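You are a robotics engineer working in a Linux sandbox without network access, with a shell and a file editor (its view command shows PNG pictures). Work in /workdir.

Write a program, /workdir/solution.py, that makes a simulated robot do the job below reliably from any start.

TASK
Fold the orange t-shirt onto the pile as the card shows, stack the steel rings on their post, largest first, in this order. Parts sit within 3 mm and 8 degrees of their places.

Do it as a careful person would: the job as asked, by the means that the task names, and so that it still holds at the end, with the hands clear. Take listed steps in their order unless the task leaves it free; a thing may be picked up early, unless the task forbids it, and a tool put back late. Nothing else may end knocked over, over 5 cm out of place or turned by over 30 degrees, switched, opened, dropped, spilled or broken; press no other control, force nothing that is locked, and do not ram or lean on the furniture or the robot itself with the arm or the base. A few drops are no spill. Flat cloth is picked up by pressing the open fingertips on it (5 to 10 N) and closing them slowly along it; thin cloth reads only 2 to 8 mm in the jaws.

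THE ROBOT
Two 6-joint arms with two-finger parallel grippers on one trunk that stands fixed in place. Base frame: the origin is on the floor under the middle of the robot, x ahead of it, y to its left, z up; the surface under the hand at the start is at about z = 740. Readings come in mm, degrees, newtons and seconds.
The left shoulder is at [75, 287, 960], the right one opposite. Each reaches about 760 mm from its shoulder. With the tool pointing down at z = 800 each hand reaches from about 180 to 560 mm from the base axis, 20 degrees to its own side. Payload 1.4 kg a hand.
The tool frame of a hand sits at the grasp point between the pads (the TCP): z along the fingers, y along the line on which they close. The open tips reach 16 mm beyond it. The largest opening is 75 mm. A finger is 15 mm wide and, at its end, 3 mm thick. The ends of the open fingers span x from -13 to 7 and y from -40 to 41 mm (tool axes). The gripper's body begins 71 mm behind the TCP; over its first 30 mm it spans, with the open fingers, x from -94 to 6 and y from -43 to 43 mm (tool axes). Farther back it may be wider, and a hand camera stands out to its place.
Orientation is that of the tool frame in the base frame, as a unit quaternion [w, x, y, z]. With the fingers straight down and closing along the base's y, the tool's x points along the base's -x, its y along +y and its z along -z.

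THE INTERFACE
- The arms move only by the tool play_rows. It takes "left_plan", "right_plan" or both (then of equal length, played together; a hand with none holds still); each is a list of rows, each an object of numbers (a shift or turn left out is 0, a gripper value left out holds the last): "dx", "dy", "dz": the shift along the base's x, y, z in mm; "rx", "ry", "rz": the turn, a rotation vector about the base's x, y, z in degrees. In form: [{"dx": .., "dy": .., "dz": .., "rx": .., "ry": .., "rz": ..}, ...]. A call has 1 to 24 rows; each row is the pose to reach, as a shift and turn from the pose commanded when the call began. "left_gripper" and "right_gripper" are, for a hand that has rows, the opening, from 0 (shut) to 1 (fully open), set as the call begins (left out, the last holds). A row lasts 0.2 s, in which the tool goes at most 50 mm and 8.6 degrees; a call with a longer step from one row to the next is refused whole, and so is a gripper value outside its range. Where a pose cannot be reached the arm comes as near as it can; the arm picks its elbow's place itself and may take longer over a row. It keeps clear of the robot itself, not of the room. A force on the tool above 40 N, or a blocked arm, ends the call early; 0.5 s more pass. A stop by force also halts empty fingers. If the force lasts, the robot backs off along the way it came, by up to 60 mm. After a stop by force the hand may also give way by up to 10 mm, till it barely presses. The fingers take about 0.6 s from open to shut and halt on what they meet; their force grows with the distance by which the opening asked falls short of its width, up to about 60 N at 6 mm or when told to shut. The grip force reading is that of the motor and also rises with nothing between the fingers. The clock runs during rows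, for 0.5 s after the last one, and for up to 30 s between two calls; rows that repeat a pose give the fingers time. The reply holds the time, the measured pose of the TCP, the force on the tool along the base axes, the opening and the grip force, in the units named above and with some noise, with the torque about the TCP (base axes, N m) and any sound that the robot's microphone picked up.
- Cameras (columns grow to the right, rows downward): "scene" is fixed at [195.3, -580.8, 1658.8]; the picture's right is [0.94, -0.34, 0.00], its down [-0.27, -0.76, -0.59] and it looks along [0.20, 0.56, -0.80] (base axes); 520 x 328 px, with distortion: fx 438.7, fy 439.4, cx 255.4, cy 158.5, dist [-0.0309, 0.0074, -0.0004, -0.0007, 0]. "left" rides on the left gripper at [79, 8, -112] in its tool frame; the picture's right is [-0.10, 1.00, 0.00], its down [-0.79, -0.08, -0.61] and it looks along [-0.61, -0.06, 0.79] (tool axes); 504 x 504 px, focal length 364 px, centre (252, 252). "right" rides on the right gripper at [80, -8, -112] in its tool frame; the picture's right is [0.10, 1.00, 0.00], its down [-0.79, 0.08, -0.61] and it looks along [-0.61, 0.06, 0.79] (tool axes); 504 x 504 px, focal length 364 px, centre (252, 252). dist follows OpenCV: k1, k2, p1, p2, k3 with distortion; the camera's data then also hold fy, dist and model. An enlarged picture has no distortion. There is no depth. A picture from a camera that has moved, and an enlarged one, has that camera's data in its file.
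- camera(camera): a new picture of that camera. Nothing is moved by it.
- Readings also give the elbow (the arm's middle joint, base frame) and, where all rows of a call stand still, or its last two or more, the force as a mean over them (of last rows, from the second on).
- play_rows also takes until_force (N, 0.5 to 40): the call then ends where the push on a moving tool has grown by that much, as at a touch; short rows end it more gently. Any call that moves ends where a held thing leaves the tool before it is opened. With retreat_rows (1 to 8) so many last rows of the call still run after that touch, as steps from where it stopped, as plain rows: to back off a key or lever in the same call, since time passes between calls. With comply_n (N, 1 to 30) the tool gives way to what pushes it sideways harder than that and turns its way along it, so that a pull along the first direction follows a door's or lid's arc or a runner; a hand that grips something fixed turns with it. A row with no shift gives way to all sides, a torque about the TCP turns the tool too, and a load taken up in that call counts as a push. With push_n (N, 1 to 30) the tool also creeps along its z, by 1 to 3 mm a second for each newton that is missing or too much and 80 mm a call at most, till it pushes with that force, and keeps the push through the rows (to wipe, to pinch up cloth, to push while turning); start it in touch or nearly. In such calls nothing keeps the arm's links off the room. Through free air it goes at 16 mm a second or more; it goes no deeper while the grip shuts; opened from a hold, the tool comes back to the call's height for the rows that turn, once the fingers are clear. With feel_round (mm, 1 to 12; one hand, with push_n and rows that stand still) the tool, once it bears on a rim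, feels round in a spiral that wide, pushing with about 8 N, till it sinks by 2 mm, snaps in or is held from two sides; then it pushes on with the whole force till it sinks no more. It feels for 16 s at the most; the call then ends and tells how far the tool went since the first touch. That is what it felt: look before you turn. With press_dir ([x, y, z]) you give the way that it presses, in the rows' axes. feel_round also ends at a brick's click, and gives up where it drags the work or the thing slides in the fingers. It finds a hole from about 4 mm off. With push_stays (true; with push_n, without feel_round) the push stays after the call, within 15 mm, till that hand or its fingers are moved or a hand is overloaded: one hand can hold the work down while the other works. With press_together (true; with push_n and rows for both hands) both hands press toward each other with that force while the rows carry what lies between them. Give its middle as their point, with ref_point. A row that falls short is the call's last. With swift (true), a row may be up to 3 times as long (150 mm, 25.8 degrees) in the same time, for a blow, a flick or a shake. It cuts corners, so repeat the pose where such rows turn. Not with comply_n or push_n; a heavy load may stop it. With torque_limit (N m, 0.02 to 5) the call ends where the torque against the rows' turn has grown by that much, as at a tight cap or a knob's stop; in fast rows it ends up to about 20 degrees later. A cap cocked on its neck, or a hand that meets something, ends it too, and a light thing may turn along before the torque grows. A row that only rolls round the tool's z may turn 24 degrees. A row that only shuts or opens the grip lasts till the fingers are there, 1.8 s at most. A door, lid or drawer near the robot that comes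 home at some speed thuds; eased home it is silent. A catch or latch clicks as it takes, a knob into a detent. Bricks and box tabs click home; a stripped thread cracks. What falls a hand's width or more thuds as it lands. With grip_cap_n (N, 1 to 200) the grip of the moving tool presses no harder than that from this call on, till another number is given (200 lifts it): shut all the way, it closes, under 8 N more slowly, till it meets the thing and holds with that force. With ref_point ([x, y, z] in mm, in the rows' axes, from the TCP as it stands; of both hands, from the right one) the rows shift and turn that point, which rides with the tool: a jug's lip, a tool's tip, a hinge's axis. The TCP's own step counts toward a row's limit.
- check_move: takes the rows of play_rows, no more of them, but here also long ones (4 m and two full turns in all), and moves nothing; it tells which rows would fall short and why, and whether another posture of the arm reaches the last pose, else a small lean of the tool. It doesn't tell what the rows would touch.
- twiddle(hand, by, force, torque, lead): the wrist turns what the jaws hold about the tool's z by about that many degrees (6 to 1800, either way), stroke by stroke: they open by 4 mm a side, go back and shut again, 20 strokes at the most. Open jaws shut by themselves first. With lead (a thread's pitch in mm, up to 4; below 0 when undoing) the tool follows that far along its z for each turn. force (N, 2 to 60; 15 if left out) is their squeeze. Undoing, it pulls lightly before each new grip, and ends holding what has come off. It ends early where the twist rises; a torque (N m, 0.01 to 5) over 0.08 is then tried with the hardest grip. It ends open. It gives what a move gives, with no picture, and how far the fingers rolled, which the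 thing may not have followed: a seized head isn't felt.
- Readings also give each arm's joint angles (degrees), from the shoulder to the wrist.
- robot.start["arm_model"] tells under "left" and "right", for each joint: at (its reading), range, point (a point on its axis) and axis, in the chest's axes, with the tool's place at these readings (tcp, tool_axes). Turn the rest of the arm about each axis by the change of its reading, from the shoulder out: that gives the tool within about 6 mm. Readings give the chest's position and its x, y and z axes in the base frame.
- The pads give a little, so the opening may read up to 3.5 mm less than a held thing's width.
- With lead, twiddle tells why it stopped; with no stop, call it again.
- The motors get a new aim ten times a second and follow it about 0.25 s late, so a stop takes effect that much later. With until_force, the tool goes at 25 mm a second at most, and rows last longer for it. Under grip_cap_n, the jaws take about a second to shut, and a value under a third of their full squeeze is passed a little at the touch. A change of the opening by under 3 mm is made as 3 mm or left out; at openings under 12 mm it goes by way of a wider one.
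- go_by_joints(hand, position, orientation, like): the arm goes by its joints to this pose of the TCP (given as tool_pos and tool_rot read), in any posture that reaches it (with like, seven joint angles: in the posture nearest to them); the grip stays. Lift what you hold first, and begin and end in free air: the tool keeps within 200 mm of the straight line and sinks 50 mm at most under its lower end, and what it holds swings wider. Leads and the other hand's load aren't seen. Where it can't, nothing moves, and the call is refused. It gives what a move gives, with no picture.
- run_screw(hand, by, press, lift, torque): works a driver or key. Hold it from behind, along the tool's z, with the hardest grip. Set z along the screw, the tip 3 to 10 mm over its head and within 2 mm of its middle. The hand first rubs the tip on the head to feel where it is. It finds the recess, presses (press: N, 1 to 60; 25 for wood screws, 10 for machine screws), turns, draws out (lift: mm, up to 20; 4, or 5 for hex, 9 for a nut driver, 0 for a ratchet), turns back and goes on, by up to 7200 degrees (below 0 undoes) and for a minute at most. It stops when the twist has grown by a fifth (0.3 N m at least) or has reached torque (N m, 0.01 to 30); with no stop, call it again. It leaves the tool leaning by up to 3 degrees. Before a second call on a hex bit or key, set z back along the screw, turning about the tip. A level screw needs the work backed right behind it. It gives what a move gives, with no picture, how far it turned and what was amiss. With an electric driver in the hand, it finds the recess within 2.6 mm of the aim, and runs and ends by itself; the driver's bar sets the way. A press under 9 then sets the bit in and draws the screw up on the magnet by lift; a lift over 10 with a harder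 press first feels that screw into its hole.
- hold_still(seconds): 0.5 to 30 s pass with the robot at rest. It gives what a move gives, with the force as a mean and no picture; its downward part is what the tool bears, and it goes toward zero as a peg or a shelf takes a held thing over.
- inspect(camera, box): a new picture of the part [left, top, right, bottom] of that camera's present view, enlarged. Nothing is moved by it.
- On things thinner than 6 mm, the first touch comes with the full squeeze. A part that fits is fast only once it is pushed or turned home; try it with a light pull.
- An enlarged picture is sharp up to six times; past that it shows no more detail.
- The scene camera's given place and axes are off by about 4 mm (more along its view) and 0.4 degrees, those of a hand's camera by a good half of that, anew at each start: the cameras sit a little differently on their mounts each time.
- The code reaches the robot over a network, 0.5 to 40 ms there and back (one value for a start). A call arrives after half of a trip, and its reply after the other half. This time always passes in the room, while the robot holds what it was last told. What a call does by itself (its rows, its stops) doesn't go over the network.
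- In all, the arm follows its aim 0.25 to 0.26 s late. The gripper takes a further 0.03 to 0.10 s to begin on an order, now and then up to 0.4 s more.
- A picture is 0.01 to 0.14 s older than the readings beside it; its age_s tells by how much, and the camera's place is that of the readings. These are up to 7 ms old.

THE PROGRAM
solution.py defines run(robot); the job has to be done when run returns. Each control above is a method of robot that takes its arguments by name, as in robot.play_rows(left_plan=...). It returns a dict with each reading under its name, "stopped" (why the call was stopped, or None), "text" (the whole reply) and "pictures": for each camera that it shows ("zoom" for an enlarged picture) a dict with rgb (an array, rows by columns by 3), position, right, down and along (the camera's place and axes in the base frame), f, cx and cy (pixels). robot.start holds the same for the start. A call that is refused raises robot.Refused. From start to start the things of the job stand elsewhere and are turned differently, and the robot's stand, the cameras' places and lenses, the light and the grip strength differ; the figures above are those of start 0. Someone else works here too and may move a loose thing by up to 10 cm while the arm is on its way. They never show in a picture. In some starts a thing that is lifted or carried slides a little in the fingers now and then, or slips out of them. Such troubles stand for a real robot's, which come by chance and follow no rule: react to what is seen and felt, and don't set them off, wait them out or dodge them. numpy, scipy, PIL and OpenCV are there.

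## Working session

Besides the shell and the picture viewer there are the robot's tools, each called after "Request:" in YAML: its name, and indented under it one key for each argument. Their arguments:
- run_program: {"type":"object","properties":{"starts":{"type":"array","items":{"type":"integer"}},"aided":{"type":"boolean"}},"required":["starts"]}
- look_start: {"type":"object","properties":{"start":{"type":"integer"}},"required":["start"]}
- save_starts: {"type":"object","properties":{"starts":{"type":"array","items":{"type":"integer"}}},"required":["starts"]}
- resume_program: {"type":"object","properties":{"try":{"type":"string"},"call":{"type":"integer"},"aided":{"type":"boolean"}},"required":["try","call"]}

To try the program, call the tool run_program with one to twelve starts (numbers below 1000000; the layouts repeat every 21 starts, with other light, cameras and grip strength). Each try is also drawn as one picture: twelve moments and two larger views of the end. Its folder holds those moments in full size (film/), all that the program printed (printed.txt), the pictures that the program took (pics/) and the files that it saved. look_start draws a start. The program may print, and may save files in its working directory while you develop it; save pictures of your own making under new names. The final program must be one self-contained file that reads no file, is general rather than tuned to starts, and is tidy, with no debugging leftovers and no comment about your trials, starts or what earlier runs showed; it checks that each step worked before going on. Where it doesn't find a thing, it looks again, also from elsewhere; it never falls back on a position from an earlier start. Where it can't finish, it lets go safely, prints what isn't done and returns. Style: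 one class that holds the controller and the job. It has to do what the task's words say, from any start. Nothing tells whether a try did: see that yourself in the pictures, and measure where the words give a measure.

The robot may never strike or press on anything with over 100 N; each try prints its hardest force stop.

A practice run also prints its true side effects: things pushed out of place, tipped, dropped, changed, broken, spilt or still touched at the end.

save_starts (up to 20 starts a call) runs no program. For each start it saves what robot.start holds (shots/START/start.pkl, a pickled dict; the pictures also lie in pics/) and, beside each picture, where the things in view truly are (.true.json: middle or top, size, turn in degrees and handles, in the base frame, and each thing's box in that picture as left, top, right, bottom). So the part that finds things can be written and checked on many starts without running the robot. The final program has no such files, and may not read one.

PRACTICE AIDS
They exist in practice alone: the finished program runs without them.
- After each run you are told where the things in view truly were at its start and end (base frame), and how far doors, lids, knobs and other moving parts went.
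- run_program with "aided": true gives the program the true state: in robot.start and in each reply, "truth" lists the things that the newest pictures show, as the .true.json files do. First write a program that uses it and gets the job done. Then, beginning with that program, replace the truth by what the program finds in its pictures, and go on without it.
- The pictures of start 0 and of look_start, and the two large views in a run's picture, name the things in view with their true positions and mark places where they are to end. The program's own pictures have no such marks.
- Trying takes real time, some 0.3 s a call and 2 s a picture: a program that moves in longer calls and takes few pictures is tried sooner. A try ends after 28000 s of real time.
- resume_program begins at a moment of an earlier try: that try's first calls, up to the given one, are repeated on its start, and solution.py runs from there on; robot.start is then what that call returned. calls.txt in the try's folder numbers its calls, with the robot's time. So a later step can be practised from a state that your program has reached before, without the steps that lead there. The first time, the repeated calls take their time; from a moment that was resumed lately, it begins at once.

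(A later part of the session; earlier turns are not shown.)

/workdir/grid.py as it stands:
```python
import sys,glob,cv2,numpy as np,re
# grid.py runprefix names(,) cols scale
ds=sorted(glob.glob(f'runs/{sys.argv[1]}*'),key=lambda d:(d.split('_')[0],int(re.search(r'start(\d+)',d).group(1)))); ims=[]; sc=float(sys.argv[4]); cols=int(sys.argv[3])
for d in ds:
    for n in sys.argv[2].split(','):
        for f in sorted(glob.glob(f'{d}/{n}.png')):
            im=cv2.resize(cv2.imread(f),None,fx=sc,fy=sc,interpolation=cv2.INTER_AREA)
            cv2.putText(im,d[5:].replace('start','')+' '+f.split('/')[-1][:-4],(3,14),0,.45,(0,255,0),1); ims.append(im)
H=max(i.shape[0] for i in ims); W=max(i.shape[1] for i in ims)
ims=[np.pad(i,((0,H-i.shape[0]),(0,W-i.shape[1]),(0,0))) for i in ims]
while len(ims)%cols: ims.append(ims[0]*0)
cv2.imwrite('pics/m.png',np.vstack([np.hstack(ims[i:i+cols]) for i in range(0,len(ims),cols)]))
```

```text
truly, parts that move: brown carton left bottom flap turns from 90 (shut) to 0 (open) degrees: 0 at the start, 0 to 0 on the way, 0 at the end; brown carton left wall turns from 90 (shut) to 0 (open) degrees: 2 at the start, 2 to 2 on the way, 2 at the end; brown carton front bottom flap turns from 90 (shut) to 0 (open) degrees: 0 at the start, 0 to 0 on the way, 0 at the end; brown carton left top flap turns from 90 (shut) to 0 (open) degrees: 0 at the start, 0 to 0 on the way, 0 at the end; brown carton front top flap turns from 90 (shut) to 0 (open) degrees: 0 at the start, 0 to 0 on the way, 0 at the end; brown carton back bottom flap turns from 90 (shut) to 0 (open) degrees: 0 at the start, 0 to 0 on the way, 0 at the end; brown carton back wall turns from 90 (shut) to 0 (open) degrees: 178 at the start, 178 to 178 on the way, 178 at the end

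start 1327: the program ran to its end; ended at 59 s after 45 calls; force stops 0; side effects: none; picture: runs/028_start1327/film.png
truly, at the start (base frame, mm): orange t-shirt middle [446.0, 179.0, 742.0], its own corners (two of the hem, then the upper outer ends) [[228.0, -4.0, 742.0], [203.0, 328.0, 742.0], [542.0, 440.0, 743.0], [580.0, -64.0, 743.0]], the middle of its top edge [648.0, 195.0, 742.0], 100% lying open; large ballast ring middle [530.0, -280.0, 746.0], turned -90.0 degrees; medium ballast ring middle [640.0, -117.0, 746.0], turned 70.0 degrees; small ballast ring middle [604.0, -238.0, 746.0], turned 67.0 degrees; tiny ballast ring middle [541.0, -379.0, 746.0], turned 68.0 degrees; probe box middle [280.0, -460.0, 755.0], turned -87.0 degrees; gauge block box middle [370.0, -460.0, 754.0], turned -94.0 degrees; brown carton left bottom flap middle [300.0, -660.0, 748.0], turned to 0.0 degrees (shut 90.0, open 0.0); brown carton front bottom flap middle [296.0, -695.0, 742.0], turned to 0.0 degrees (shut 90.0, open 0.0); brown carton left wall middle [385.0, -660.0, 748.0], turned to 2.0 degrees (shut 90.0, open 0.0); load cell box middle [460.0, -460.0, 760.0], turned -85.0 degrees; brown carton middle [385.0, -695.0, 742.0], turned -90.0 degrees; folded orange t-shirt middle [341.0, -236.0, 771.0], turned -87.0 degrees; folded orange t-shirt middle [352.0, -230.0, 750.0], turned -90.0 degrees; brown carton left top flap middle [470.0, -660.0, 748.0], turned to 0.0 degrees (shut 90.0, open 0.0); brown carton front top flap middle [474.0, -695.0, 742.0], turned to 0.0 degrees (shut 90.0, open 0.0)
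truly, at the end (base frame, mm): orange t-shirt middle [454.0, 175.0, 748.0], its own corners (two of the hem, then the upper outer ends) [[230.0, 78.0, 747.0], [236.0, 224.0, 746.0], [596.0, 182.0, 777.0], [578.0, 174.0, 755.0]], the middle of its top edge [650.0, 196.0, 742.0], 53% lying open; large ballast ring middle [530.0, -280.0, 746.0], turned -90.0 degrees; medium ballast ring middle [640.0, -117.0, 746.0], turned 70.0 degrees; small ballast ring middle [604.0, -238.0, 746.0], turned 67.0 degrees; tiny ballast ring middle [541.0, -379.0, 746.0], turned 68.0 degrees; probe box middle [280.0, -460.0, 755.0], turned -87.0 degrees; gauge block box middle [370.0, -460.0, 754.0], turned -94.0 degrees; brown carton left bottom flap middle [300.0, -660.0, 748.0], turned to 0.0 degrees (shut 90.0, open 0.0); brown carton front bottom flap middle [296.0, -695.0, 742.0], turned to 0.0 degrees (shut 90.0, open 0.0); brown carton left wall middle [385.0, -660.0, 748.0], turned to 2.0 degrees (shut 90.0, open 0.0); load cell box middle [460.0, -460.0, 760.0], turned -85.0 degrees; brown carton middle [385.0, -695.0, 742.0], turned -90.0 degrees; folded orange t-shirt middle [341.0, -236.0, 771.0], turned -87.0 degrees; brown carton left top flap middle [470.0, -660.0, 748.0], turned to 0.0 degrees (shut 90.0, open 0.0); folded orange t-shirt middle [352.0, -230.0, 750.0], turned -90.0 degrees; brown carton front top flap middle [474.0, -695.0, 742.0], turned to 0.0 degrees (shut 90.0, open 0.0)
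truly, parts that move: brown carton left bottom flap turns from 90 (shut) to 0 (open) degrees: 0 at the start, 0 to 0 on the way, 0 at the end; brown carton front bottom flap turns from 90 (shut) to 0 (open) degrees: 0 at the start, 0 to 0 on the way, 0 at the end; brown carton left wall turns from 90 (shut) to 0 (open) degrees: 2 at the start, 2 to 2 on the way, 2 at the end; brown carton left top flap turns from 90 (shut) to 0 (open) degrees: 0 at the start, 0 to 0 on the way, 0 at the end; brown carton front top flap turns from 90 (shut) to 0 (open) degrees: 0 at the start, 0 to 0 on the way, 0 at the end

start 1349: the program ran to its end; ended at 60 s after 46 calls; force stops 0; side effects: none; picture: runs/028_start1349/film.png
truly, at the start (base frame, mm): orange t-shirt middle [458.0, 316.0, 742.0], its own corners (two of the hem, then the upper outer ends) [[232.0, 142.0, 742.0], [221.0, 475.0, 742.0], [565.0, 572.0, 743.0], [581.0, 68.0, 743.0]], the middle of its top edge [661.0, 323.0, 742.0], 100% lying open; large ballast ring middle [480.0, -180.0, 746.0], turned -90.0 degrees; medium ballast ring middle [602.0, -74.0, 746.0], turned 22.0 degrees; small ballast ring middle [553.0, -213.0, 746.0], turned 129.0 degrees; tiny ballast ring middle [671.0, -269.0, 746.0], turned 53.0 degrees; folded orange t-shirt middle [285.0, -98.0, 771.0], turned -88.0 degrees; folded orange t-shirt middle [295.0, -94.0, 750.0], turned -91.0 degrees; gauge block box middle [320.0, -360.0, 754.0], turned -94.0 degrees; load cell box middle [410.0, -360.0, 760.0], turned -85.0 degrees; probe box middle [230.0, -360.0, 755.0], turned -87.0 degrees; address label middle [560.0, -380.0, 815.0], turned -90.0 degrees; label feeder middle [586.0, -380.0, 777.0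], turned -90.0 degrees; brown carton left wall middle [335.0, -560.0, 748.0], turned to 2.0 degrees (shut 90.0, open 0.0); brown carton left bottom flap middle [250.0, -560.0, 748.0], turned to 0.0 degrees (shut 90.0, open 0.0); brown carton left top flap middle [420.0, -560.0, 748.0], turned to 0.0 degrees (shut 90.0, open 0.0)
truly, at the end (base frame, mm): orange t-shirt middle [459.0, 318.0, 749.0], its own corners (two of the hem, then the upper outer ends) [[241.0, 240.0, 746.0], [238.0, 380.0, 750.0], [595.0, 295.0, 759.0], [570.0, 299.0, 756.0]], the middle of its top edge [659.0, 330.0, 742.0], 49% lying open; large ballast ring middle [480.0, -180.0, 746.0], turned -90.0 degrees; medium ballast ring middle [602.0, -74.0, 746.0], turned 22.0 degrees; small ballast ring middle [553.0, -213.0, 746.0], turned 129.0 degrees; tiny ballast ring middle [671.0, -269.0, 746.0], turned 53.0 degrees; brown carton left bottom flap middle [250.0, -560.0, 748.0], turned to 0.0 degrees (shut 90.0, open 0.0); brown carton front bottom flap middle [246.0, -595.0, 742.0], turned to 0.0 degrees (shut 90.0, open 0.0); brown carton left wall middle [335.0, -560.0, 748.0], turned to 2.0 degrees (shut 90.0, open 0.0); probe box middle [230.0, -360.0, 755.0], turned -87.0 degrees; brown carton middle [335.0, -595.0, 742.0], turned -90.0 degrees; gauge block box middle [320.0, -360.0, 754.0], turned -94.0 degrees; brown carton back bottom flap middle [246.0, -745.0, 751.0], turned to 0.0 degrees (shut 90.0, open 0.0); brown carton left top flap middle [420.0, -560.0, 748.0], turned to 0.0 degrees (shut 90.0, open 0.0); brown carton front top flap middle [424.0, -595.0, 742.0], turned to 0.0 degrees (shut 90.0, open 0.0); brown carton back wall middle [335.0, -745.0, 751.0], turned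 to 178.0 degrees (shut 90.0, open 0.0); load cell box middle [410.0, -360.0, 760.0], turned -85.0 degrees
truly, parts that move: brown carton left wall turns from 90 (shut) to 0 (open) degrees: 2 at the start, 2 to 2 on the way, 2 at the end; brown carton left bottom flap turns from 90 (shut) to 0 (open) degrees: 0 at the start, 0 to 0 on the way, 0 at the end; brown carton left top flap turns from 90 (shut) to 0 (open) degrees: 0 at the start, 0 to 0 on the way, 0 at the end; brown carton front bottom flap turns from 90 (shut) to 0 (open) degrees: 0 at the start, 0 to 0 on the way, 0 at the end; brown carton front top flap turns from 90 (shut) to 0 (open) degrees: 0 at the start, 0 to 0 on the way, 0 at the end; brown carton back bottom flap turns from 90 (shut) to 0 (open) degrees: 0 at the start, 0 to 0 on the way, 0 at the end; brown carton back wall turns from 90 (shut) to 0 (open) degrees: 178 at the start, 178 to 178 on the way, 178 at the end

start 1372: the program ran to its end; ended at 61 s after 46 calls; force stops 0; side effects: none; picture: runs/028_start1372/film.png
truly, at the start (base frame, mm): orange t-shirt middle [421.0, 270.0, 742.0], its own corners (two of the hem, then the upper outer ends) [[202.0, 88.0, 742.0], [178.0, 420.0, 742.0], [518.0, 530.0, 743.0], [553.0, 27.0, 743.0]], the middle of its top edge [623.0, 285.0, 742.0], 100% lying open; large ballast ring middle [614.0, -129.0, 746.0], turned -100.0 degrees; medium ballast ring middle [569.0, -46.0, 746.0], turned 90.0 degrees; small ballast ring middle [477.0, 10.0, 746.0], turned 97.0 degrees; tiny ballast ring middle [400.0, -273.0, 746.0], turned -11.0 degrees; folded orange t-shirt middle [287.0, -106.0, 771.0], turned -88.0 degrees; folded orange t-shirt middle [298.0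, -101.0, 750.0], turned -90.0 degrees; gauge block box middle [320.0, -360.0, 754.0], turned -94.0 degrees; probe box middle [230.0, -360.0, 755.0], turned -87.0 degrees; load cell box middle [410.0, -360.0, 760.0], turned -85.0 degrees; address label middle [560.0, -380.0, 815.0], turned -90.0 degrees; label feeder middle [586.0, -380.0, 777.0], turned -90.0 degrees
truly, at the end (base frame, mm): orange t-shirt middle [420.0, 272.0, 747.0], its own corners (two of the hem, then the upper outer ends) [[200.0, 186.0, 747.0], [191.0, 337.0, 746.0], [543.0, 259.0, 780.0], [526.0, 338.0, 752.0]], the middle of its top edge [620.0, 285.0, 742.0], 55% lying open; tiny ballast ring middle [400.0, -273.0, 746.0], turned -11.0 degrees; brown carton left bottom flap middle [250.0, -560.0, 748.0], turned to 0.0 degrees (shut 90.0, open 0.0); brown carton front bottom flap middle [246.0, -595.0, 742.0], turned to 0.0 degrees (shut 90.0, open 0.0); probe box middle [230.0, -360.0, 755.0], turned -87.0 degrees; brown carton left wall middle [335.0, -560.0, 748.0], turned to 2.0 degrees (shut 90.0, open 0.0); brown carton middle [335.0, -595.0, 742.0], turned -90.0 degrees; gauge block box middle [320.0, -360.0, 754.0], turned -94.0 degrees; brown carton left top flap middle [420.0, -560.0, 748.0], turned to 0.0 degrees (shut 90.0, open 0.0); brown carton back bottom flap middle [246.0, -745.0, 751.0], turned to 0.0 degrees (shut 90.0, open 0.0); load cell box middle [410.0, -360.0, 760.0], turned -85.0 degrees; brown carton front top flap middle [424.0, -595.0, 742.0], turned to 0.0 degrees (shut 90.0, open 0.0); brown carton back wall middle [335.0, -745.0, 751.0], turned to 178.0 degrees (shut 90.0, open 0.0); brown carton back top flap middle [424.0, -745.0, 751.0], turned to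 0.0 degrees (shut 90.0, open 0.0)
truly, parts that move: brown carton left bottom flap turns from 90 (shut) to 0 (open) degrees: 0 at the start, 0 to 0 on the way, 0 at the end; brown carton front bottom flap turns from 90 (shut) to 0 (open) degrees: 0 at the start, 0 to 0 on the way, 0 at the end; brown carton left wall turns from 90 (shut) to 0 (open) degrees: 2 at the start, 2 to 2 on the way, 2 at the end; brown carton left top flap turns from 90 (shut) to 0 (open) degrees: 0 at the start, 0 to 0 on the way, 0 at the end; brown carton back bottom flap turns from 90 (shut) to 0 (open) degrees: 0 at the start, 0 to 0 on the way, 0 at the end; brown carton front top flap turns from 90 (shut) to 0 (open) degrees: 0 at the start, 0 to 0 on the way, 0 at the end; brown carton back wall turns from 90 (shut) to 0 (open) degrees: 178 at the start, 178 to 178 on the way, 178 at the end; brown carton back top flap turns from 90 (shut) to 0 (open) degrees: 0 at the start, 0 to 0 on the way, 0 at the end

start 1394: the program ran to its end; ended at 61 s after 46 calls; force stops 0; side effects: none; picture: runs/028_start1394/film.png
truly, at the start (base frame, mm): orange t-shirt middle [410.0, 299.0, 742.0], its own corners (two of the hem, then the upper outer ends) [[194.0, 112.0, 742.0], [165.0, 444.0, 742.0], [502.0, 560.0, 743.0], [546.0, 57.0, 743.0]], the middle of its top edge [612.0, 316.0, 742.0], 100% lying open; large ballast ring middle [578.0, -138.0, 746.0], turned 79.0 degrees; medium ballast ring middle [623.0, 83.0, 746.0], turned -89.0 degrees; small ballast ring middle [494.0, -263.0, 746.0], turned -98.0 degrees; tiny ballast ring middle [567.0, -254.0, 746.0], turned -172.0 degrees; probe box middle [230.0, -360.0, 755.0], turned -87.0 degrees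; brown carton left bottom flap middle [250.0, -560.0, 748.0], turned to 0.0 degrees (shut 90.0, open 0.0); gauge block box middle [320.0, -360.0, 754.0], turned -94.0 degrees; brown carton left wall middle [335.0, -560.0, 748.0], turned to 2.0 degrees (shut 90.0, open 0.0); brown carton front bottom flap middle [246.0, -595.0, 742.0], turned to 0.0 degrees (shut 90.0, open 0.0); brown carton middle [335.0, -595.0, 742.0], turned -90.0 degrees; load cell box middle [410.0, -360.0, 760.0], turned -85.0 degrees; brown carton left top flap middle [420.0, -560.0, 748.0], turned to 0.0 degrees (shut 90.0, open 0.0); brown carton front top flap middle [424.0, -595.0, 742.0], turned to 0.0 degrees (shut 90.0, open 0.0); address label middle [560.0, -380.0, 815.0], turned -90.0 degrees; folded orange t-shirt middle [297.0, -151.0, 771.0], turned -90.0 degrees
truly, at the end (base frame, mm): orange t-shirt middle [410.0, 300.0, 748.0], its own corners (two of the hem, then the upper outer ends) [[193.0, 209.0, 747.0], [183.0, 364.0, 747.0], [535.0, 285.0, 778.0], [537.0, 321.0, 759.0]], the middle of its top edge [608.0, 312.0, 742.0], 53% lying open; large ballast ring middle [578.0, -138.0, 746.0], turned 79.0 degrees; medium ballast ring middle [623.0, 83.0, 746.0], turned -89.0 degrees; small ballast ring middle [494.0, -263.0, 746.0], turned -98.0 degrees; tiny ballast ring middle [567.0, -254.0, 746.0], turned -172.0 degrees; brown carton left bottom flap middle [250.0, -560.0, 748.0], turned to 0.0 degrees (shut 90.0, open 0.0); brown carton front bottom flap middle [246.0, -595.0, 742.0], turned to 0.0 degrees (shut 90.0, open 0.0); brown carton left wall middle [335.0, -560.0, 748.0], turned to 2.0 degrees (shut 90.0, open 0.0); probe box middle [230.0, -360.0, 755.0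], turned -87.0 degrees; brown carton middle [335.0, -595.0, 742.0], turned -90.0 degrees; gauge block box middle [320.0, -360.0, 754.0], turned -94.0 degrees; brown carton left top flap middle [420.0, -560.0, 748.0], turned to 0.0 degrees (shut 90.0, open 0.0); brown carton back bottom flap middle [246.0, -745.0, 751.0], turned to 0.0 degrees (shut 90.0, open 0.0); brown carton front top flap middle [424.0, -595.0, 742.0], turned to 0.0 degrees (shut 90.0, open 0.0); load cell box middle [410.0, -360.0, 760.0], turned -85.0 degrees; brown carton back wall middle [335.0, -745.0, 751.0], turned to 178.0 degrees (shut 90.0, open 0.0)
truly, parts that move: brown carton left bottom flap turns from 90 (shut) to 0 (open) degrees: 0 at the start, 0 to 0 on the way, 0 at the end; brown carton left wall turns from 90 (shut) to 0 (open) degrees: 2 at the start, 2 to 2 on the way, 2 at the end; brown carton front bottom flap turns from 90 (shut) to 0 (open) degrees: 0 at the start, 0 to 0 on the way, 0 at the end; brown carton left top flap turns from 90 (shut) to 0 (open) degrees: 0 at the start, 0 to 0 on the way, 0 at the end; brown carton front top flap turns from 90 (shut) to 0 (open) degrees: 0 at the start, 0 to 0 on the way, 0 at the end; brown carton back bottom flap turns from 90 (shut) to 0 (open) degrees: 0 at the start, 0 to 0 on the way, 0 at the end; brown carton back wall turns from 90 (shut) to 0 (open) degrees: 178 at the start, 178 to 178 on the way, 178 at the end

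start 1418: the program ran to its end; ended at 60 s after 45 calls; force stops 0; side effects: none; picture: runs/028_start1418/film.png
truly, at the start (base frame, mm): orange t-shirt middle [424.0, 228.0, 742.0], its own corners (two of the hem, then the upper outer ends) [[204.0, 46.0, 742.0], [182.0, 378.0, 742.0], [522.0, 487.0, 743.0], [555.0, -17.0, 743.0]], the middle of its top edge [626.0, 241.0, 742.0], 100% lying open; large ballast ring middle [491.0, -247.0, 746.0], turned -111.0 degrees; medium ballast ring middle [591.0, -194.0, 746.0], turned -174.0 degrees; small ballast ring middle [594.0, -305.0, 746.0], turned -123.0 degrees; tiny ballast ring middle [521.0, -316.0, 746.0], turned -101.0 degrees; probe box middle [230.0, -460.0, 755.0], turned -87.0 degrees; gauge block box middle [320.0, -460.0, 754.0], turned -94.0 degrees; brown carton left bottom flap middle [250.0, -660.0, 748.0], turned to 0.0 degrees (shut 90.0, open 0.0); load cell box middle [410.0, -460.0, 760.0], turned -85.0 degrees; brown carton left wall middle [335.0, -660.0, 748.0], turned to 2.0 degrees (shut 90.0, open 0.0); brown carton front bottom flap middle [246.0, -695.0, 742.0], turned to 0.0 degrees (shut 90.0, open 0.0); brown carton middle [335.0, -695.0, 742.0], turned -90.0 degrees; brown carton left top flap middle [420.0, -660.0, 748.0], turned to 0.0 degrees (shut 90.0, open 0.0); folded orange t-shirt middle [293.0, -240.0, 771.0], turned -88.0 degrees; folded orange t-shirt middle [303.0, -235.0, 750.0], turned -90.0 degrees; brown carton front top flap middle [424.0, -695.0, 742.0], turned to 0.0 degrees (shut 90.0, open 0.0)
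truly, at the end (base frame, mm): orange t-shirt middle [425.0, 227.0, 748.0], its own corners (two of the hem, then the upper outer ends) [[209.0, 146.0, 746.0], [200.0, 288.0, 747.0], [553.0, 200.0, 768.0], [540.0, 293.0, 751.0]], the middle of its top edge [623.0, 240.0, 742.0], 50% lying open; large ballast ring middle [491.0, -247.0, 746.0], turned -111.0 degrees; medium ballast ring middle [591.0, -194.0, 746.0], turned -174.0 degrees; small ballast ring middle [594.0, -305.0, 746.0], turned -123.0 degrees; tiny ballast ring middle [521.0, -316.0, 746.0], turned -101.0 degrees; probe box middle [230.0, -460.0, 755.0], turned -87.0 degrees; gauge block box middle [320.0, -460.0, 754.0], turned -94.0 degrees; brown carton left bottom flap middle [250.0, -660.0, 748.0], turned to 0.0 degrees (shut 90.0, open 0.0); brown carton front bottom flap middle [246.0, -695.0, 742.0], turned to 0.0 degrees (shut 90.0, open 0.0); brown carton left wall middle [335.0, -660.0, 748.0], turned to 2.0 degrees (shut 90.0, open 0.0); load cell box middle [410.0, -460.0, 760.0], turned -85.0 degrees; brown carton middle [335.0, -695.0, 742.0], turned -90.0 degrees; brown carton left top flap middle [420.0, -660.0, 748.0], turned to 0.0 degrees (shut 90.0, open 0.0); folded orange t-shirt middle [293.0, -240.0, 771.0], turned -88.0 degrees; brown carton front top flap middle [424.0, -695.0, 742.0], turned to 0.0 degrees (shut 90.0, open 0.0); folded orange t-shirt middle [303.0, -235.0, 750.0], turned -90.0 degrees
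truly, parts that move: brown carton left bottom flap turns from 90 (shut) to 0 (open) degrees: 0 at the start, 0 to 0 on the way, 0 at the end; brown carton left wall turns from 90 (shut) to 0 (open) degrees: 2 at the start, 2 to 2 on the way, 2 at the end; brown carton front bottom flap turns from 90 (shut) to 0 (open) degrees: 0 at the start, 0 to 0 on the way, 0 at the end; brown carton left top flap turns from 90 (shut) to 0 (open) degrees: 0 at the start, 0 to 0 on the way, 0 at the end; brown carton front top flap turns from 90 (shut) to 0 (open) degrees: 0 at the start, 0 to 0 on the way, 0 at the end

start 1440: the program ran to its end; ended at 61 s after 47 calls; force stops 0; side effects: none; picture: runs/028_start1440/film.png
truly, at the start (base frame, mm): orange t-shirt middle [418.0, 310.0, 742.0], its own corners (two of the hem, then the upper outer ends) [[199.0, 127.0, 742.0], [175.0, 460.0, 742.0], [514.0, 571.0, 743.0], [551.0, 67.0, 743.0]], the middle of its top edge [620.0, 325.0, 742.0], 100% lying open; large ballast ring middle [514.0, -241.0, 746.0], turned -34.0 degrees; medium ballast ring middle [600.0, -14.0, 746.0], turned 71.0 degrees; small ballast ring middle [494.0, -150.0, 746.0], turned 54.0 degrees; tiny ballast ring middle [592.0, -126.0, 746.0], turned 91.0 degrees; probe box middle [230.0, -360.0, 755.0], turned -87.0 degrees; brown carton left bottom flap middle [250.0, -560.0, 748.0], turned to 0.0 degrees (shut 90.0, open 0.0); gauge block box middle [320.0, -360.0, 754.0], turned -94.0 degrees; brown carton left wall middle [335.0, -560.0, 748.0], turned to 2.0 degrees (shut 90.0, open 0.0); brown carton front bottom flap middle [246.0, -595.0, 742.0], turned to 0.0 degrees (shut 90.0, open 0.0); brown carton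 middle [335.0, -595.0, 742.0], turned -90.0 degrees; load cell box middle [410.0, -360.0, 760.0], turned -85.0 degrees; brown carton left top flap middle [420.0, -560.0, 748.0], turned to 0.0 degrees (shut 90.0, open 0.0); brown carton front top flap middle [424.0, -595.0, 742.0], turned to 0.0 degrees (shut 90.0, open 0.0); folded orange t-shirt middle [284.0, -126.0, 771.0], turned -90.0 degrees; address label middle [560.0, -380.0, 815.0], turned -90.0 degrees
truly, at the end (base frame, mm): orange t-shirt middle [414.0, 311.0, 748.0], its own corners (two of the hem, then the upper outer ends) [[199.0, 205.0, 747.0], [184.0, 378.0, 747.0], [529.0, 295.0, 769.0], [527.0, 366.0, 752.0]], the middle of its top edge [612.0, 335.0, 742.0], 54% lying open; large ballast ring middle [514.0, -241.0, 746.0], turned -34.0 degrees; medium ballast ring middle [600.0, -14.0, 746.0], turned 71.0 degrees; small ballast ring middle [494.0, -150.0, 746.0], turned 54.0 degrees; tiny ballast ring middle [592.0, -126.0, 746.0], turned 91.0 degrees; brown carton left bottom flap middle [250.0, -560.0, 748.0], turned to 0.0 degrees (shut 90.0, open 0.0); brown carton front bottom flap middle [246.0, -595.0, 742.0], turned to 0.0 degrees (shut 90.0, open 0.0); probe box middle [230.0, -360.0, 755.0], turned -87.0 degrees; brown carton left wall middle [335.0, -560.0, 748.0], turned to 2.0 degrees (shut 90.0, open 0.0); brown carton middle [335.0, -595.0, 742.0], turned -90.0 degrees; gauge block box middle [320.0, -360.0, 754.0], turned -94.0 degrees; brown carton left top flap middle [420.0, -560.0, 748.0], turned to 0.0 degrees (shut 90.0, open 0.0); brown carton back bottom flap middle [246.0, -745.0, 751.0], turned to 0.0 degrees (shut 90.0, open 0.0); load cell box middle [410.0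, -360.0, 760.0], turned -85.0 degrees; brown carton front top flap middle [424.0, -595.0, 742.0], turned to 0.0 degrees (shut 90.0, open 0.0); brown carton back wall middle [335.0, -745.0, 751.0], turned to 178.0 degrees (shut 90.0, open 0.0)
truly, parts that move: brown carton left bottom flap turns from 90 (shut) to 0 (open) degrees: 0 at the start, 0 to 0 on the way, 0 at the end; brown carton left wall turns from 90 (shut) to 0 (open) degrees: 2 at the start, 2 to 2 on the way, 2 at the end; brown carton front bottom flap turns from 90 (shut) to 0 (open) degrees: 0 at the start, 0 to 0 on the way, 0 at the end; brown carton left top flap turns from 90 (shut) to 0 (open) degrees: 0 at the start, 0 to 0 on the way, 0 at the end; brown carton front top flap turns from 90 (shut) to 0 (open) degrees: 0 at the start, 0 to 0 on the way, 0 at the end; brown carton back bottom flap turns from 90 (shut) to 0 (open) degrees: 0 at the start, 0 to 0 on the way, 0 at the end; brown carton back wall turns from 90 (shut) to 0 (open) degrees: 178 at the start, 178 to 178 on the way, 178 at the end

start 1463: the program ran to its end; ended at 57 s after 44 calls; force stops 0; side effects: none; picture: runs/028_start1463/film.png
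truly, at the start (base frame, mm): orange t-shirt middle [409.0, 222.0, 742.0], its own corners (two of the hem, then the upper outer ends) [[189.0, 40.0, 742.0], [167.0, 373.0, 742.0], [507.0, 481.0, 743.0], [540.0, -23.0, 743.0]], the middle of its top edge [611.0, 235.0, 742.0], 100% lying open; large ballast ring middle [552.0, -105.0, 746.0], turned 111.0 degrees; medium ballast ring middle [530.0, -307.0, 746.0], turned 14.0 degrees; small ballast ring middle [604.0, -298.0, 746.0], turned 34.0 degrees; tiny ballast ring middle [606.0, -206.0, 746.0], turned -111.0 degrees; probe box middle [230.0, -410.0, 755.0], turned -87.0 degrees; gauge block box middle [320.0, -410.0, 754.0], turned -94.0 degrees; brown carton left bottom flap middle [250.0, -610.0, 748.0], turned to 0.0 degrees (shut 90.0, open 0.0); brown carton left wall middle [335.0, -610.0, 748.0], turned to 2.0 degrees (shut 90.0, open 0.0); brown carton front bottom flap middle [246.0, -645.0, 742.0], turned to 0.0 degrees (shut 90.0, open 0.0); load cell box middle [410.0, -410.0, 760.0], turned -85.0 degrees; brown carton middle [335.0, -645.0, 742.0], turned -90.0 degrees; brown carton left top flap middle [420.0, -610.0, 748.0], turned to 0.0 degrees (shut 90.0, open 0.0); folded orange t-shirt middle [290.0, -202.0, 771.0], turned -89.0 degrees; folded orange t-shirt middle [300.0, -198.0, 750.0], turned -92.0 degrees; brown carton front top flap middle [424.0, -645.0, 742.0], turned to 0.0 degrees (shut 90.0, open 0.0)
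truly, at the end (base frame, mm): orange t-shirt middle [403.0, 239.0, 749.0], its own corners (two of the hem, then the upper outer ends) [[193.0, 141.0, 746.0], [174.0, 295.0, 747.0], [523.0, 205.0, 764.0], [524.0, 259.0, 753.0]], the middle of its top edge [592.0, 279.0, 742.0], 51% lying open; large ballast ring middle [552.0, -105.0, 746.0], turned 111.0 degrees; medium ballast ring middle [530.0, -307.0, 746.0], turned 14.0 degrees; small ballast ring middle [604.0, -298.0, 746.0], turned 34.0 degrees; tiny ballast ring middle [606.0, -206.0, 746.0], turned -111.0 degrees; probe box middle [230.0, -410.0, 755.0], turned -87.0 degrees; brown carton left bottom flap middle [250.0, -610.0, 748.0], turned to 0.0 degrees (shut 90.0, open 0.0); gauge block box middle [320.0, -410.0, 754.0], turned -94.0 degrees; brown carton front bottom flap middle [246.0, -645.0, 742.0], turned to 0.0 degrees (shut 90.0, open 0.0); brown carton left wall middle [335.0, -610.0, 748.0], turned to 2.0 degrees (shut 90.0, open 0.0); brown carton middle [335.0, -645.0, 742.0], turned -90.0 degrees; load cell box middle [410.0, -410.0, 760.0], turned -85.0 degrees; brown carton left top flap middle [420.0, -610.0, 748.0], turned to 0.0 degrees (shut 90.0, open 0.0); brown carton front top flap middle [424.0, -645.0, 742.0], turned to 0.0 degrees (shut 90.0, open 0.0); brown carton back bottom flap middle [246.0, -795.0, 751.0], turned to 0.0 degrees (shut 90.0, open 0.0); folded orange t-shirt middle [290.0, -202.0, 771.0], turned -89.0 degrees
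truly, parts that move: brown carton left bottom flap turns from 90 (shut) to 0 (open) degrees: 0 at the start, 0 to 0 on the way, 0 at the end; brown carton left wall turns from 90 (shut) to 0 (open) degrees: 2 at the start, 2 to 2 on the way, 2 at the end; brown carton front bottom flap turns from 90 (shut) to 0 (open) degrees: 0 at the start, 0 to 0 on the way, 0 at the end; brown carton left top flap turns from 90 (shut) to 0 (open) degrees: 0 at the start, 0 to 0 on the way, 0 at the end; brown carton front top flap turns from 90 (shut) to 0 (open) degrees: 0 at the start, 0 to 0 on the way, 0 at the end; brown carton back bottom flap turns from 90 (shut) to 0 (open) degrees: 0 at the start, 0 to 0 on the way, 0 at the end

start 1488: the program ran to its end; ended at 66 s after 50 calls; force stops 0; side effects: none; picture: runs/028_start1488/film.png
truly, at the start (base frame, mm): orange t-shirt middle [429.0, 319.0, 742.0], its own corners (two of the hem, then the upper outer ends) [[205.0, 143.0, 742.0], [190.0, 476.0, 742.0], [533.0, 577.0, 743.0], [555.0, 72.0, 743.0]], the middle of its top edge [632.0, 328.0, 742.0], 100% lying open; large ballast ring middle [500.0, -172.0, 746.0], turned -149.0 degrees; medium ballast ring middle [581.0, -50.0, 746.0], turned 150.0 degrees; small ballast ring middle [587.0, -274.0, 746.0], turned 142.0 degrees; tiny ballast ring middle [490.0, 4.0, 746.0], turned -142.0 degrees; folded orange t-shirt middle [295.0, -117.0, 771.0], turned -96.0 degrees; folded orange t-shirt middle [305.0, -120.0, 750.0], turned -99.0 degrees; gauge block box middle [320.0, -360.0, 754.0], turned -94.0 degrees; probe box middle [230.0, -360.0, 755.0], turned -87.0 degrees; load cell box middle [410.0, -360.0, 760.0], turned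 -85.0 degrees; address label middle [560.0, -380.0, 815.0], turned -90.0 degrees; label feeder middle [586.0, -380.0, 777.0], turned -90.0 degrees
truly, at the end (base frame, mm): orange t-shirt middle [433.0, 314.0, 749.0], its own corners (two of the hem, then the upper outer ends) [[211.0, 243.0, 746.0], [213.0, 375.0, 746.0], [568.0, 301.0, 778.0], [565.0, 341.0, 753.0]], the middle of its top edge [632.0, 314.0, 742.0], 51% lying open; large ballast ring middle [500.0, -172.0, 746.0], turned -149.0 degrees; medium ballast ring middle [581.0, -50.0, 746.0], turned 150.0 degrees; small ballast ring middle [587.0, -274.0, 746.0], turned 142.0 degrees; tiny ballast ring middle [490.0, 4.0, 746.0], turned -142.0 degrees; brown carton left bottom flap middle [250.0, -560.0, 748.0], turned to 0.0 degrees (shut 90.0, open 0.0); brown carton front bottom flap middle [246.0, -595.0, 742.0], turned to 0.0 degrees (shut 90.0, open 0.0); brown carton left wall middle [335.0, -560.0, 748.0], turned to 2.0 degrees (shut 90.0, open 0.0); probe box middle [230.0, -360.0, 755.0], turned -87.0 degrees; brown carton middle [335.0, -595.0, 742.0], turned -90.0 degrees; gauge block box middle [320.0, -360.0, 754.0], turned -94.0 degrees; brown carton back bottom flap middle [246.0, -745.0, 751.0], turned to 0.0 degrees (shut 90.0, open 0.0); brown carton left top flap middle [420.0, -560.0, 748.0], turned to 0.0 degrees (shut 90.0, open 0.0); brown carton front top flap middle [424.0, -595.0, 742.0], turned to 0.0 degrees (shut 90.0, open 0.0); brown carton back wall middle [335.0, -745.0, 751.0], turned to 178.0 degrees (shut 90.0, open 0.0); load cell box middle [410.0, -360.0, 760.0], turned -85.0 degrees
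truly, parts that move: brown carton left bottom flap turns from 90 (shut) to 0 (open) degrees: 0 at the start, 0 to 0 on the way, 0 at the end; brown carton left wall turns from 90 (shut) to 0 (open) degrees: 2 at the start, 2 to 2 on the way, 2 at the end; brown carton left top flap turns from 90 (shut) to 0 (open) degrees: 0 at the start, 0 to 0 on the way, 0 at the end; brown carton front bottom flap turns from 90 (shut) to 0 (open) degrees: 0 at the start, 0 to 0 on the way, 0 at the end; brown carton back bottom flap turns from 90 (shut) to 0 (open) degrees: 0 at the start, 0 to 0 on the way, 0 at the end; brown carton front top flap turns from 90 (shut) to 0 (open) degrees: 0 at the start, 0 to 0 on the way, 0 at the end; brown carton back wall turns from 90 (shut) to 0 (open) degrees: 178 at the start, 178 to 178 on the way, 178 at the end

start 1510: the program ran to its end; ended at 63 s after 47 calls; force stops 0; side effects: none; picture: runs/028_start1510/film.png
truly, at the start (base frame, mm): orange t-shirt middle [415.0, 208.0, 742.0], its own corners (two of the hem, then the upper outer ends) [[191.0, 32.0, 742.0], [177.0, 365.0, 742.0], [519.0, 465.0, 743.0], [540.0, -39.0, 743.0]], the middle of its top edge [618.0, 217.0, 742.0], 100% lying open; large ballast ring middle [540.0, -295.0, 746.0], turned -19.0 degrees; medium ballast ring middle [658.0, -5.0, 746.0], turned -61.0 degrees; small ballast ring middle [620.0, -196.0, 746.0], turned 16.0 degrees; tiny ballast ring middle [490.0, -411.0, 746.0], turned -135.0 degrees; probe box middle [230.0, -460.0, 755.0], turned -87.0 degrees; gauge block box middle [320.0, -460.0, 754.0], turned -94.0 degrees; brown carton left bottom flap middle [250.0, -660.0, 748.0], turned to 0.0 degrees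 (shut 90.0, open 0.0); load cell box middle [410.0, -460.0, 760.0], turned -85.0 degrees; brown carton left wall middle [335.0, -660.0, 748.0], turned to 2.0 degrees (shut 90.0, open 0.0); brown carton front bottom flap middle [246.0, -695.0, 742.0], turned to 0.0 degrees (shut 90.0, open 0.0); brown carton middle [335.0, -695.0, 742.0], turned -90.0 degrees; folded orange t-shirt middle [305.0, -255.0, 771.0], turned -84.0 degrees; brown carton left top flap middle [420.0, -660.0, 748.0], turned to 0.0 degrees (shut 90.0, open 0.0); folded orange t-shirt middle [317.0, -246.0, 750.0], turned -86.0 degrees; brown carton front top flap middle [424.0, -695.0, 742.0], turned to 0.0 degrees (shut 90.0, open 0.0)
truly, at the end (base frame, mm): orange t-shirt middle [412.0, 208.0, 748.0], its own corners (two of the hem, then the upper outer ends) [[192.0, 119.0, 747.0], [191.0, 272.0, 746.0], [538.0, 170.0, 766.0], [531.0, 237.0, 756.0]], the middle of its top edge [607.0, 225.0, 742.0], 52% lying open; large ballast ring middle [540.0, -295.0, 746.0], turned -19.0 degrees; medium ballast ring middle [658.0, -5.0, 746.0], turned -61.0 degrees; small ballast ring middle [620.0, -196.0, 746.0], turned 16.0 degrees; tiny ballast ring middle [490.0, -411.0, 746.0], turned -135.0 degrees; probe box middle [230.0, -460.0, 755.0], turned -87.0 degrees; gauge block box middle [320.0, -460.0, 754.0], turned -94.0 degrees; brown carton left bottom flap middle [250.0, -660.0, 748.0], turned to 0.0 degrees (shut 90.0, open 0.0); brown carton front bottom flap middle [246.0, -695.0, 742.0], turned to 0.0 degrees (shut 90.0, open 0.0); brown carton left wall middle [335.0, -660.0, 748.0], turned to 2.0 degrees (shut 90.0, open 0.0); load cell box middle [410.0, -460.0, 760.0], turned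 -85.0 degrees; brown carton middle [335.0, -695.0, 742.0], turned -90.0 degrees; folded orange t-shirt middle [305.0, -255.0, 771.0], turned -84.0 degrees; brown carton left top flap middle [420.0, -660.0, 748.0], turned to 0.0 degrees (shut 90.0, open 0.0); folded orange t-shirt middle [317.0, -246.0, 750.0], turned -86.0 degrees; brown carton front top flap middle [424.0, -695.0, 742.0], turned to 0.0 degrees (shut 90.0, open 0.0)
truly, parts that move: brown carton left bottom flap turns from 90 (shut) to 0 (open) degrees: 0 at the start, 0 to 0 on the way, 0 at the end; brown carton left wall turns from 90 (shut) to 0 (open) degrees: 2 at the start, 2 to 2 on the way, 2 at the end; brown carton front bottom flap turns from 90 (shut) to 0 (open) degrees: 0 at the start, 0 to 0 on the way, 0 at the end; brown carton left top flap turns from 90 (shut) to 0 (open) degrees: 0 at the start, 0 to 0 on the way, 0 at the end; brown carton front top flap turns from 90 (shut) to 0 (open) degrees: 0 at the start, 0 to 0 on the way, 0 at the end
```

```bash
cd /workdir; for d in runs/028_*; do echo "$d $(head -1 $d/log.txt)"; grep -E "^true|cuff|outline|^   [abc] |turned|box|Error|STOP" $d/log.txt | awk '/^   [abc] /{printf " %s(%s %s t%s)",$1,$(NF-4),$(NF-3),$NF; next} /turned/{print " ->",$2,$3,$(NF-4),$(NF-3),"t"$NF; next} /cuff/{printf "%s",$0; next} /outline/{printf " O%s", substr($0,11,20); next} {print}' | cut -c1-260; done; python3 grid.py 028 o1,o2 8 0.38
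```

```text
runs/028_start1260 {'e': 96, 'bite': 22, 'lean': 30, 'level': 18, 'off': (30, 28, 10)}
true [183.5 293.5   0.6]
 O[182.9 291.7   0. ]   cuff [-4.7 12.9]  cuff [ 3.5 -0.6] O[182.4 292.7   1. ]  a([432, -10, t47.0) b([432, -10, t43.0) c([432, -10, t36.0) -> -1 True [432, -10, t36.0
 O[176.7 294.7  -0.5]   cuff [1.3 7.5] -> 1 False [438, 0, t36.0
  cuff [7.3 2.8] a([438, 0, t33.0) b([438, 0, t34.0) c([438, 0, t33.0) -> 1 False [438, 0, t33.0
  cuff [5.6 1.3] a([437, 1, t51.0) b([436, -3, t49.0) c([428, -22, t50.0) -> 1 True [428, -22, t50.0
  box [387.7 292.3  -5.1] [423.8 184.6] ends [-224.5  221.3] L [96, 94, 0, 0, 83] R [98, 93, 90, 92, 92]
runs/028_start1282 {'e': 96, 'bite': 30, 'lean': 0, 'level': 18, 'off': (36, 0, 4)}
true [180.5 276.    5.3]
 O[180.5 273.8   5.2]   cuff [-1.6  6.9]  cuff [-1.2 -2.1] O[178.9 275.8   5.3]  a([433, -10, t28.0) b([433, -10, t31.0) c([433, -10, t31.0) -> -1 True [433, -10, t30.0
 O[177.6 275.8   4.2]   cuff [-0.4  3.2] a([434, 8, t38.0) b([434, 8, t37.0) c([434, 8, t41.0) -> 1 True [434, 8, t41.0
  box [393.2 302.    5.7] [434.4 181.3] ends [-223.1  226.5] L [95, 91, 0, 0, 86] R [92, 93, 91, 92, 87]
runs/028_start1304 {'e': 96, 'bite': 30, 'lean': 30, 'level': 16, 'off': (24, 55, 4)}
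true [186.  268.5   7.1]
 O[181.4 273.6   6.7]   cuff [5.4 5.4]  cuff [  7.6 -14.9] O[188.5 268.3   6.9]  a([429, -2, t34.0) b([429, -2, t35.0) c([424, 1, t27.0) -> -1 True [424, 1, t27.0
 O[185.6 269.7   6.1]   cuff [-1.8 14.1] a([429, 11, t39.0) b([429, 11, t37.0) c([429, 11, t42.0) -> 1 True [429, 11, t42.0
  box [404.1 299.4   9.4] [432.3 184.1] ends [-224.9  225.6] L [95, 92, 0, 0, 97] R [93, 93, 92, 93, 93]
runs/028_start1327 {'e': 96, 'bite': 30, 'lean': -25, 'level': 18, 'off': (28, -25, 6)}
true [215.5 162.    4.4]
 O[212.1 162.5   4. ]   cuff [-1.5  7.7]  cuff [ 2.3 -9.1] O[212.7 159.6   4.4]  a([435, -2, t28.0) b([436, -1, t26.0) c([440, -5, t33.0) -> -1 True [440, -5, t31.0
 O[219.4 160.    3.8]   cuff [-2.5  4.3] a([432, 7, t46.0) b([432, 7, t45.0) c([432, 7, t42.0) -> 1 True [432, 7, t43.0
  box [436.7 173.1   6.5] [431.9 181.2] ends [-225.4  225.7] L [91, 90, 0, 0, 96] R [90, 91, 92, 92, 91]
runs/028_start1349 {'e': 96, 'bite': 22, 'lean': 30, 'level': 18, 'off': (30, 28, 10)}
true [226.5 308.5   1.9]
 O[226.7 305.5   1.9]   cuff [-1.7  0.8]  cuff [-1.9  1.5] O[224.8 306.7   1.9]  a([434, -3, t35.0) b([434, -3, t35.0) c([434, -3, t38.0) -> -1 True [434, -3, t38.0
 O[226.3 304.9   1.4]   cuff [-1.2 -1.5] a([433, 14, t46.0) b([433, 14, t47.0) c([433, 14, t37.0) -> 1 True [433, 14, t38.0
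  box [441.  316.2   3.5] [432.8 168.9] ends [-220.1  225.3] L [86, 85, 0, 0, 84] R [85, 86, 85, 85, 83]
runs/028_start1372 {'e': 96, 'bite': 30, 'lean': -25, 'level': 18, 'off': (28, -25, 6)}
true [190.  254.    4.1]
 O[198.3 258.5   6.7]   cuff [-0.7 -9. ]  cuff [-21.4 -21.8] O[187.9 254.7   4.2]  a([433, -6, t25.0) b([434, -6, t31.0) c([434, -6, t28.0) -> -1 True [434, -6, t22.0
 O[185.4 253.9   3.6]   cuff [4.2 5.7] a([435, 3, t43.0) b([435, 3, t40.0) c([435, 3, t40.0) -> 1 True [435, 3, t40.0
  box [400.6 272.5   4.9] [433.3 190.2] ends [-221.9  226.3] L [100, 95, 0, 0, 83] R [98, 97, 97, 93, 94]
runs/028_start1394 {'e': 96, 'bite': 30, 'lean': 0, 'level': 18, 'off': (36, 0, 4)}
true [179.5 278.    5. ]
 O[171.7 277.8   4.3]   cuff [-2.8 14.2]  cuff [6.2 0.3] O[173.3 279.5   5.4]  a([436, -17, t27.0) b([436, -17, t33.0) c([436, -17, t34.0) -> -1 True [436, -17, t34.0
 O[169.8 281.2   3.9]   cuff [2.4 4.1] a([439, 1, t36.0) b([439, 1, t42.0) c([439, 1, t41.0) -> 1 True [439, 1, t41.0
  box [383.9 307.1   5.4] [432.2 181.2] ends [-223.3  225.6] L [94, 91, 0, 0, 90] R [92, 92, 91, 90, 91]
runs/028_start1418 {'e': 96, 'bite': 30, 'lean': -25, 'level': 18, 'off': (28, -25, 6)}
true [193.  212.    3.8]
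 O[194.8 214.1   3.6]   cuff [-4.9 -3.6]  cuff [-3.9  0.8] O[190.5 211.8   3.8]  a([434, -6, t29.0) b([434, -6, t26.0) c([434, -6, t26.0) -> -1 True [434, -6, t26.0
 O[189.8 211.9   2.9]   cuff [ 0.3 -3.1] a([434, 5, t39.0) b([434, 5, t31.0) c([434, 5, t31.0) -> 1 True [434, 5, t32.0
  box [407.8 226.7   3.1] [433.2 173.9] ends [-220.8  226. ] L [86, 87, 0, 0, 93] R [86, 88, 88, 88, 90]
runs/028_start1440 {'e': 96, 'bite': 22, 'lean': 30, 'level': 18, 'off': (30, 28, 10)}
true [187.  293.5   4.2]
 O[186.7 298.6   2. ]   cuff [-11.1  12.6]  cuff [ 6.  -0.6] O[184.5 293.8   4.1]  a([435, -2, t37.0) b([435, -2, t29.0) c([435, -2, t27.0) -> -1 True [435, -2, t27.0
 O[182.1 294.6   3.9]   cuff [1.8 6.5] a([431, 10, t43.0) b([431, 10, t42.0) c([431, 10, t43.0) -> 1 True [431, 10, t44.0
  box [395.1 316.3   6. ] [428.1 196.2] ends [-221.7  224.2] L [107, 99, 0, 0, 90] R [101, 99, 98, 97, 96]
runs/028_start1463 {'e': 96, 'bite': 30, 'lean': 30, 'level': 16, 'off': (24, 55, 4)}
true [178.  206.5   3.8]
 O[181.9 208.3   3.4]   cuff [-7.6 -5.6]  cuff [-7.1 11.9] O[174.4 210.6   3.5]  a([437, -2, t39.0) b([436, -2, t36.0) c([418, 42, t42.0) -> -1 True [418, 42, t43.0
 O[161.8 200.6   9.5]   cuff [ 31.9 -23.8] a([437, 6, t39.0) b([437, 6, t38.0) c([437, 6, t44.0) -> 1 True [437, 6, t44.0
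  box [401.2 244.8   9.9] [397.5 188.1] ends [-195.9  211.7] L [106, 98, 87, 0, 0] R [93, 98, 99, 90, 98]
runs/028_start1488 {'e': 96, 'bite': 30, 'lean': 0, 'level': 18, 'off': (36, 0, 4)}
true [197.5 309.5   2.4]
 O[191.5 299.5   6.3]   cuff [20.3 -2. ]  cuff [-11.2 -17.2] O[195.6 309.9   2.5]  a([433, -9, t31.0) b([437, -21, t30.0) c([437, -21, t32.0) -> -1 True [437, -21, t31.0
 O[198.9 312.4  -1.1]   cuff [-6.1  3.6] a([432, 9, t40.0) b([432, 9, t37.0) c([432, 9, t44.0) -> 1 True [432, 9, t44.0
  box [410.8 318.7   1. ] [430.7 173.6] ends [-221.2  224.2] L [89, 87, 0, 0, 83] R [88, 88, 88, 87, 83]
runs/028_start1510 {'e': 96, 'bite': 30, 'lean': 30, 'level': 16, 'off': (24, 55, 4)}
true [184.  198.5   2.4]
 O[183.2 193.7   2.8]   cuff [0.9 3. ]  cuff [-3.1  0.2] O[181.9 197.8   2.3]  a([434, -2, t34.0) b([434, -2, t35.0) c([424, 19, t34.0) -> -1 True [424, 19, t34.0
 O[180.4 198.4   2.6]   cuff [-0.8  0.7] a([427, 16, t32.0) b([427, 16, t36.0) c([427, 7, t43.0) -> 1 True [427, 7, t42.0
  box [395.2 208.3   4.5] [428.7 182.3] ends [-220.8  224. ] L [94, 92, 0, 0, 92] R [92, 92, 92, 92, 90]
```

View /workdir/pics/m.png

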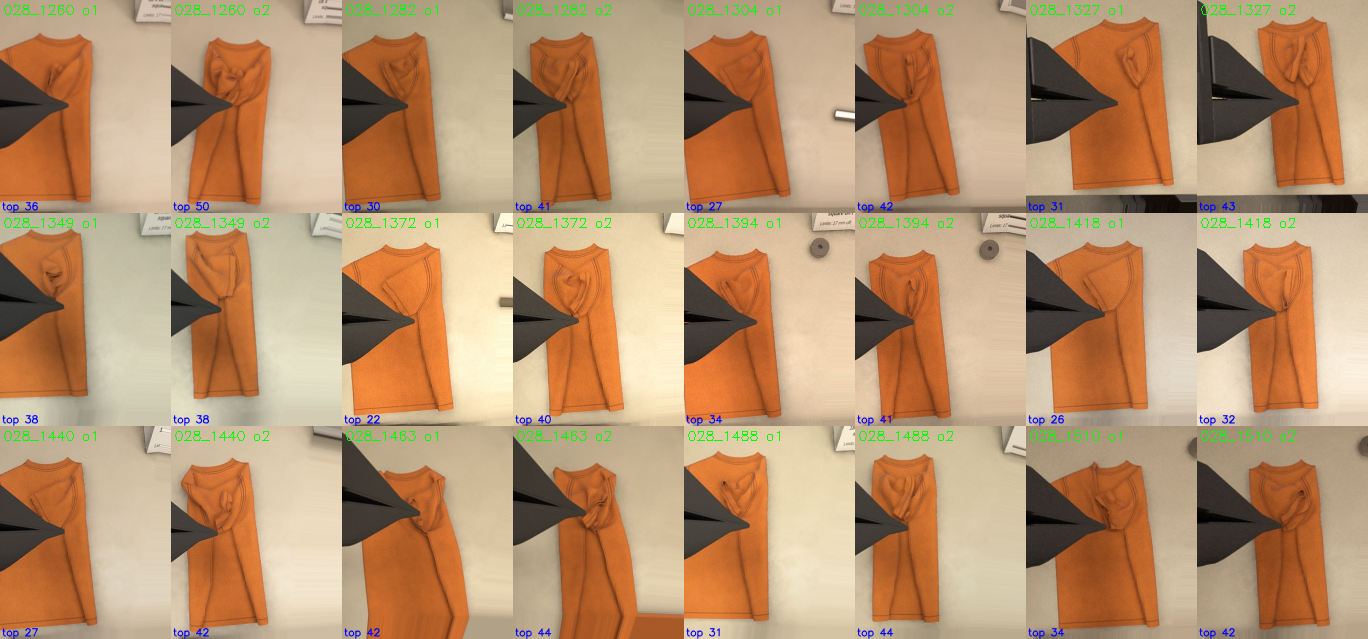

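```bash
cd /workdir; python3 - <<'E'
import cv2,glob,numpy as np,re
ims=[]
for d in sorted(glob.glob('runs/027_*')):
    if '1463' in d: continue
    fs=sorted(glob.glob(d+'/o?.png'))
    for f in (fs[4],fs[-1]):
        im=cv2.imread(f); m=(im[...,2].astype(int)-im[...,0]>100)&(im[...,1]>50); m[:,400:]=0; ys,xs=np.nonzero(m); y,x=int(np.median(ys)),int(np.median(xs))
        im=np.pad(im,((150,150),(150,150),(0,0)))[y+10:y+290,x+35:x+265].copy(); cv2.putText(im,d[-4:]+f[-6:-4],(3,14),0,.45,(0,255,0),1); ims.append(im)
while len(ims)%6: ims.append(ims[0]*0)
cv2.imwrite('pics/m.png',np.vstack([np.hstack(ims[i:i+6]) for i in range(0,len(ims),6)]))
E
grep -h "freed" runs/027_*/log.txt | awk 'NR%2==1'
```

```text
  freed [[221, -82, 17], [216, 66, 31], [132, -50, 15], [155, -1, 14], [218, -23, 2]] top 52.0
  freed [[234, -48, 28], [205, 68, 27], [165, -36, 20], [179, 3, 15], [242, -6, 2]] top 50.0
  freed [[235, -67, 24], [205, 60, 29], [192, -32, 23], [173, -19, 12], [247, -7, 2]] top 49.0
  freed [[266, -44, 17], [249, 86, 26], [200, -22, 19], [196, 4, 15], [272, 2, 2]] top 47.0
  freed [[244, -71, 19], [204, 97, 30], [156, -37, 11], [148, 55, 5], [236, 3, 2]] top 47.0
  freed [[241, 1, 20], [195, 83, 29], [168, -38, 10], [193, -7, 9], [252, -7, 2]] top 57.0
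  freed [[233, -69, 27], [217, 75, 24], [162, -37, 21], [174, 8, 10], [246, -2, 2]] top 50.0
  freed [[230, -63, 27], [212, 70, 23], [169, -50, 11], [165, -22, 14], [250, -4, 2]] top 54.0
  freed [[219, -48, 24], [230, 86, 37], [183, -11, 14], [200, 21, 15], [259, 25, 2]] top 53.0
  freed [[-28, -96, 7], [19, 146, 2], [283, 199, 1], [313, -49, 18], [395, -38, 2]] top 40.0
  freed [[235, -67, 25], [204, 62, 23], [188, -34, 11], [160, 54, 10], [250, -12, 2]] top 45.0
  freed [[231, -61, 17], [221, 78, 23], [179, -45, 6], [140, 0, 6], [253, 0, 2]] top 49.0
```

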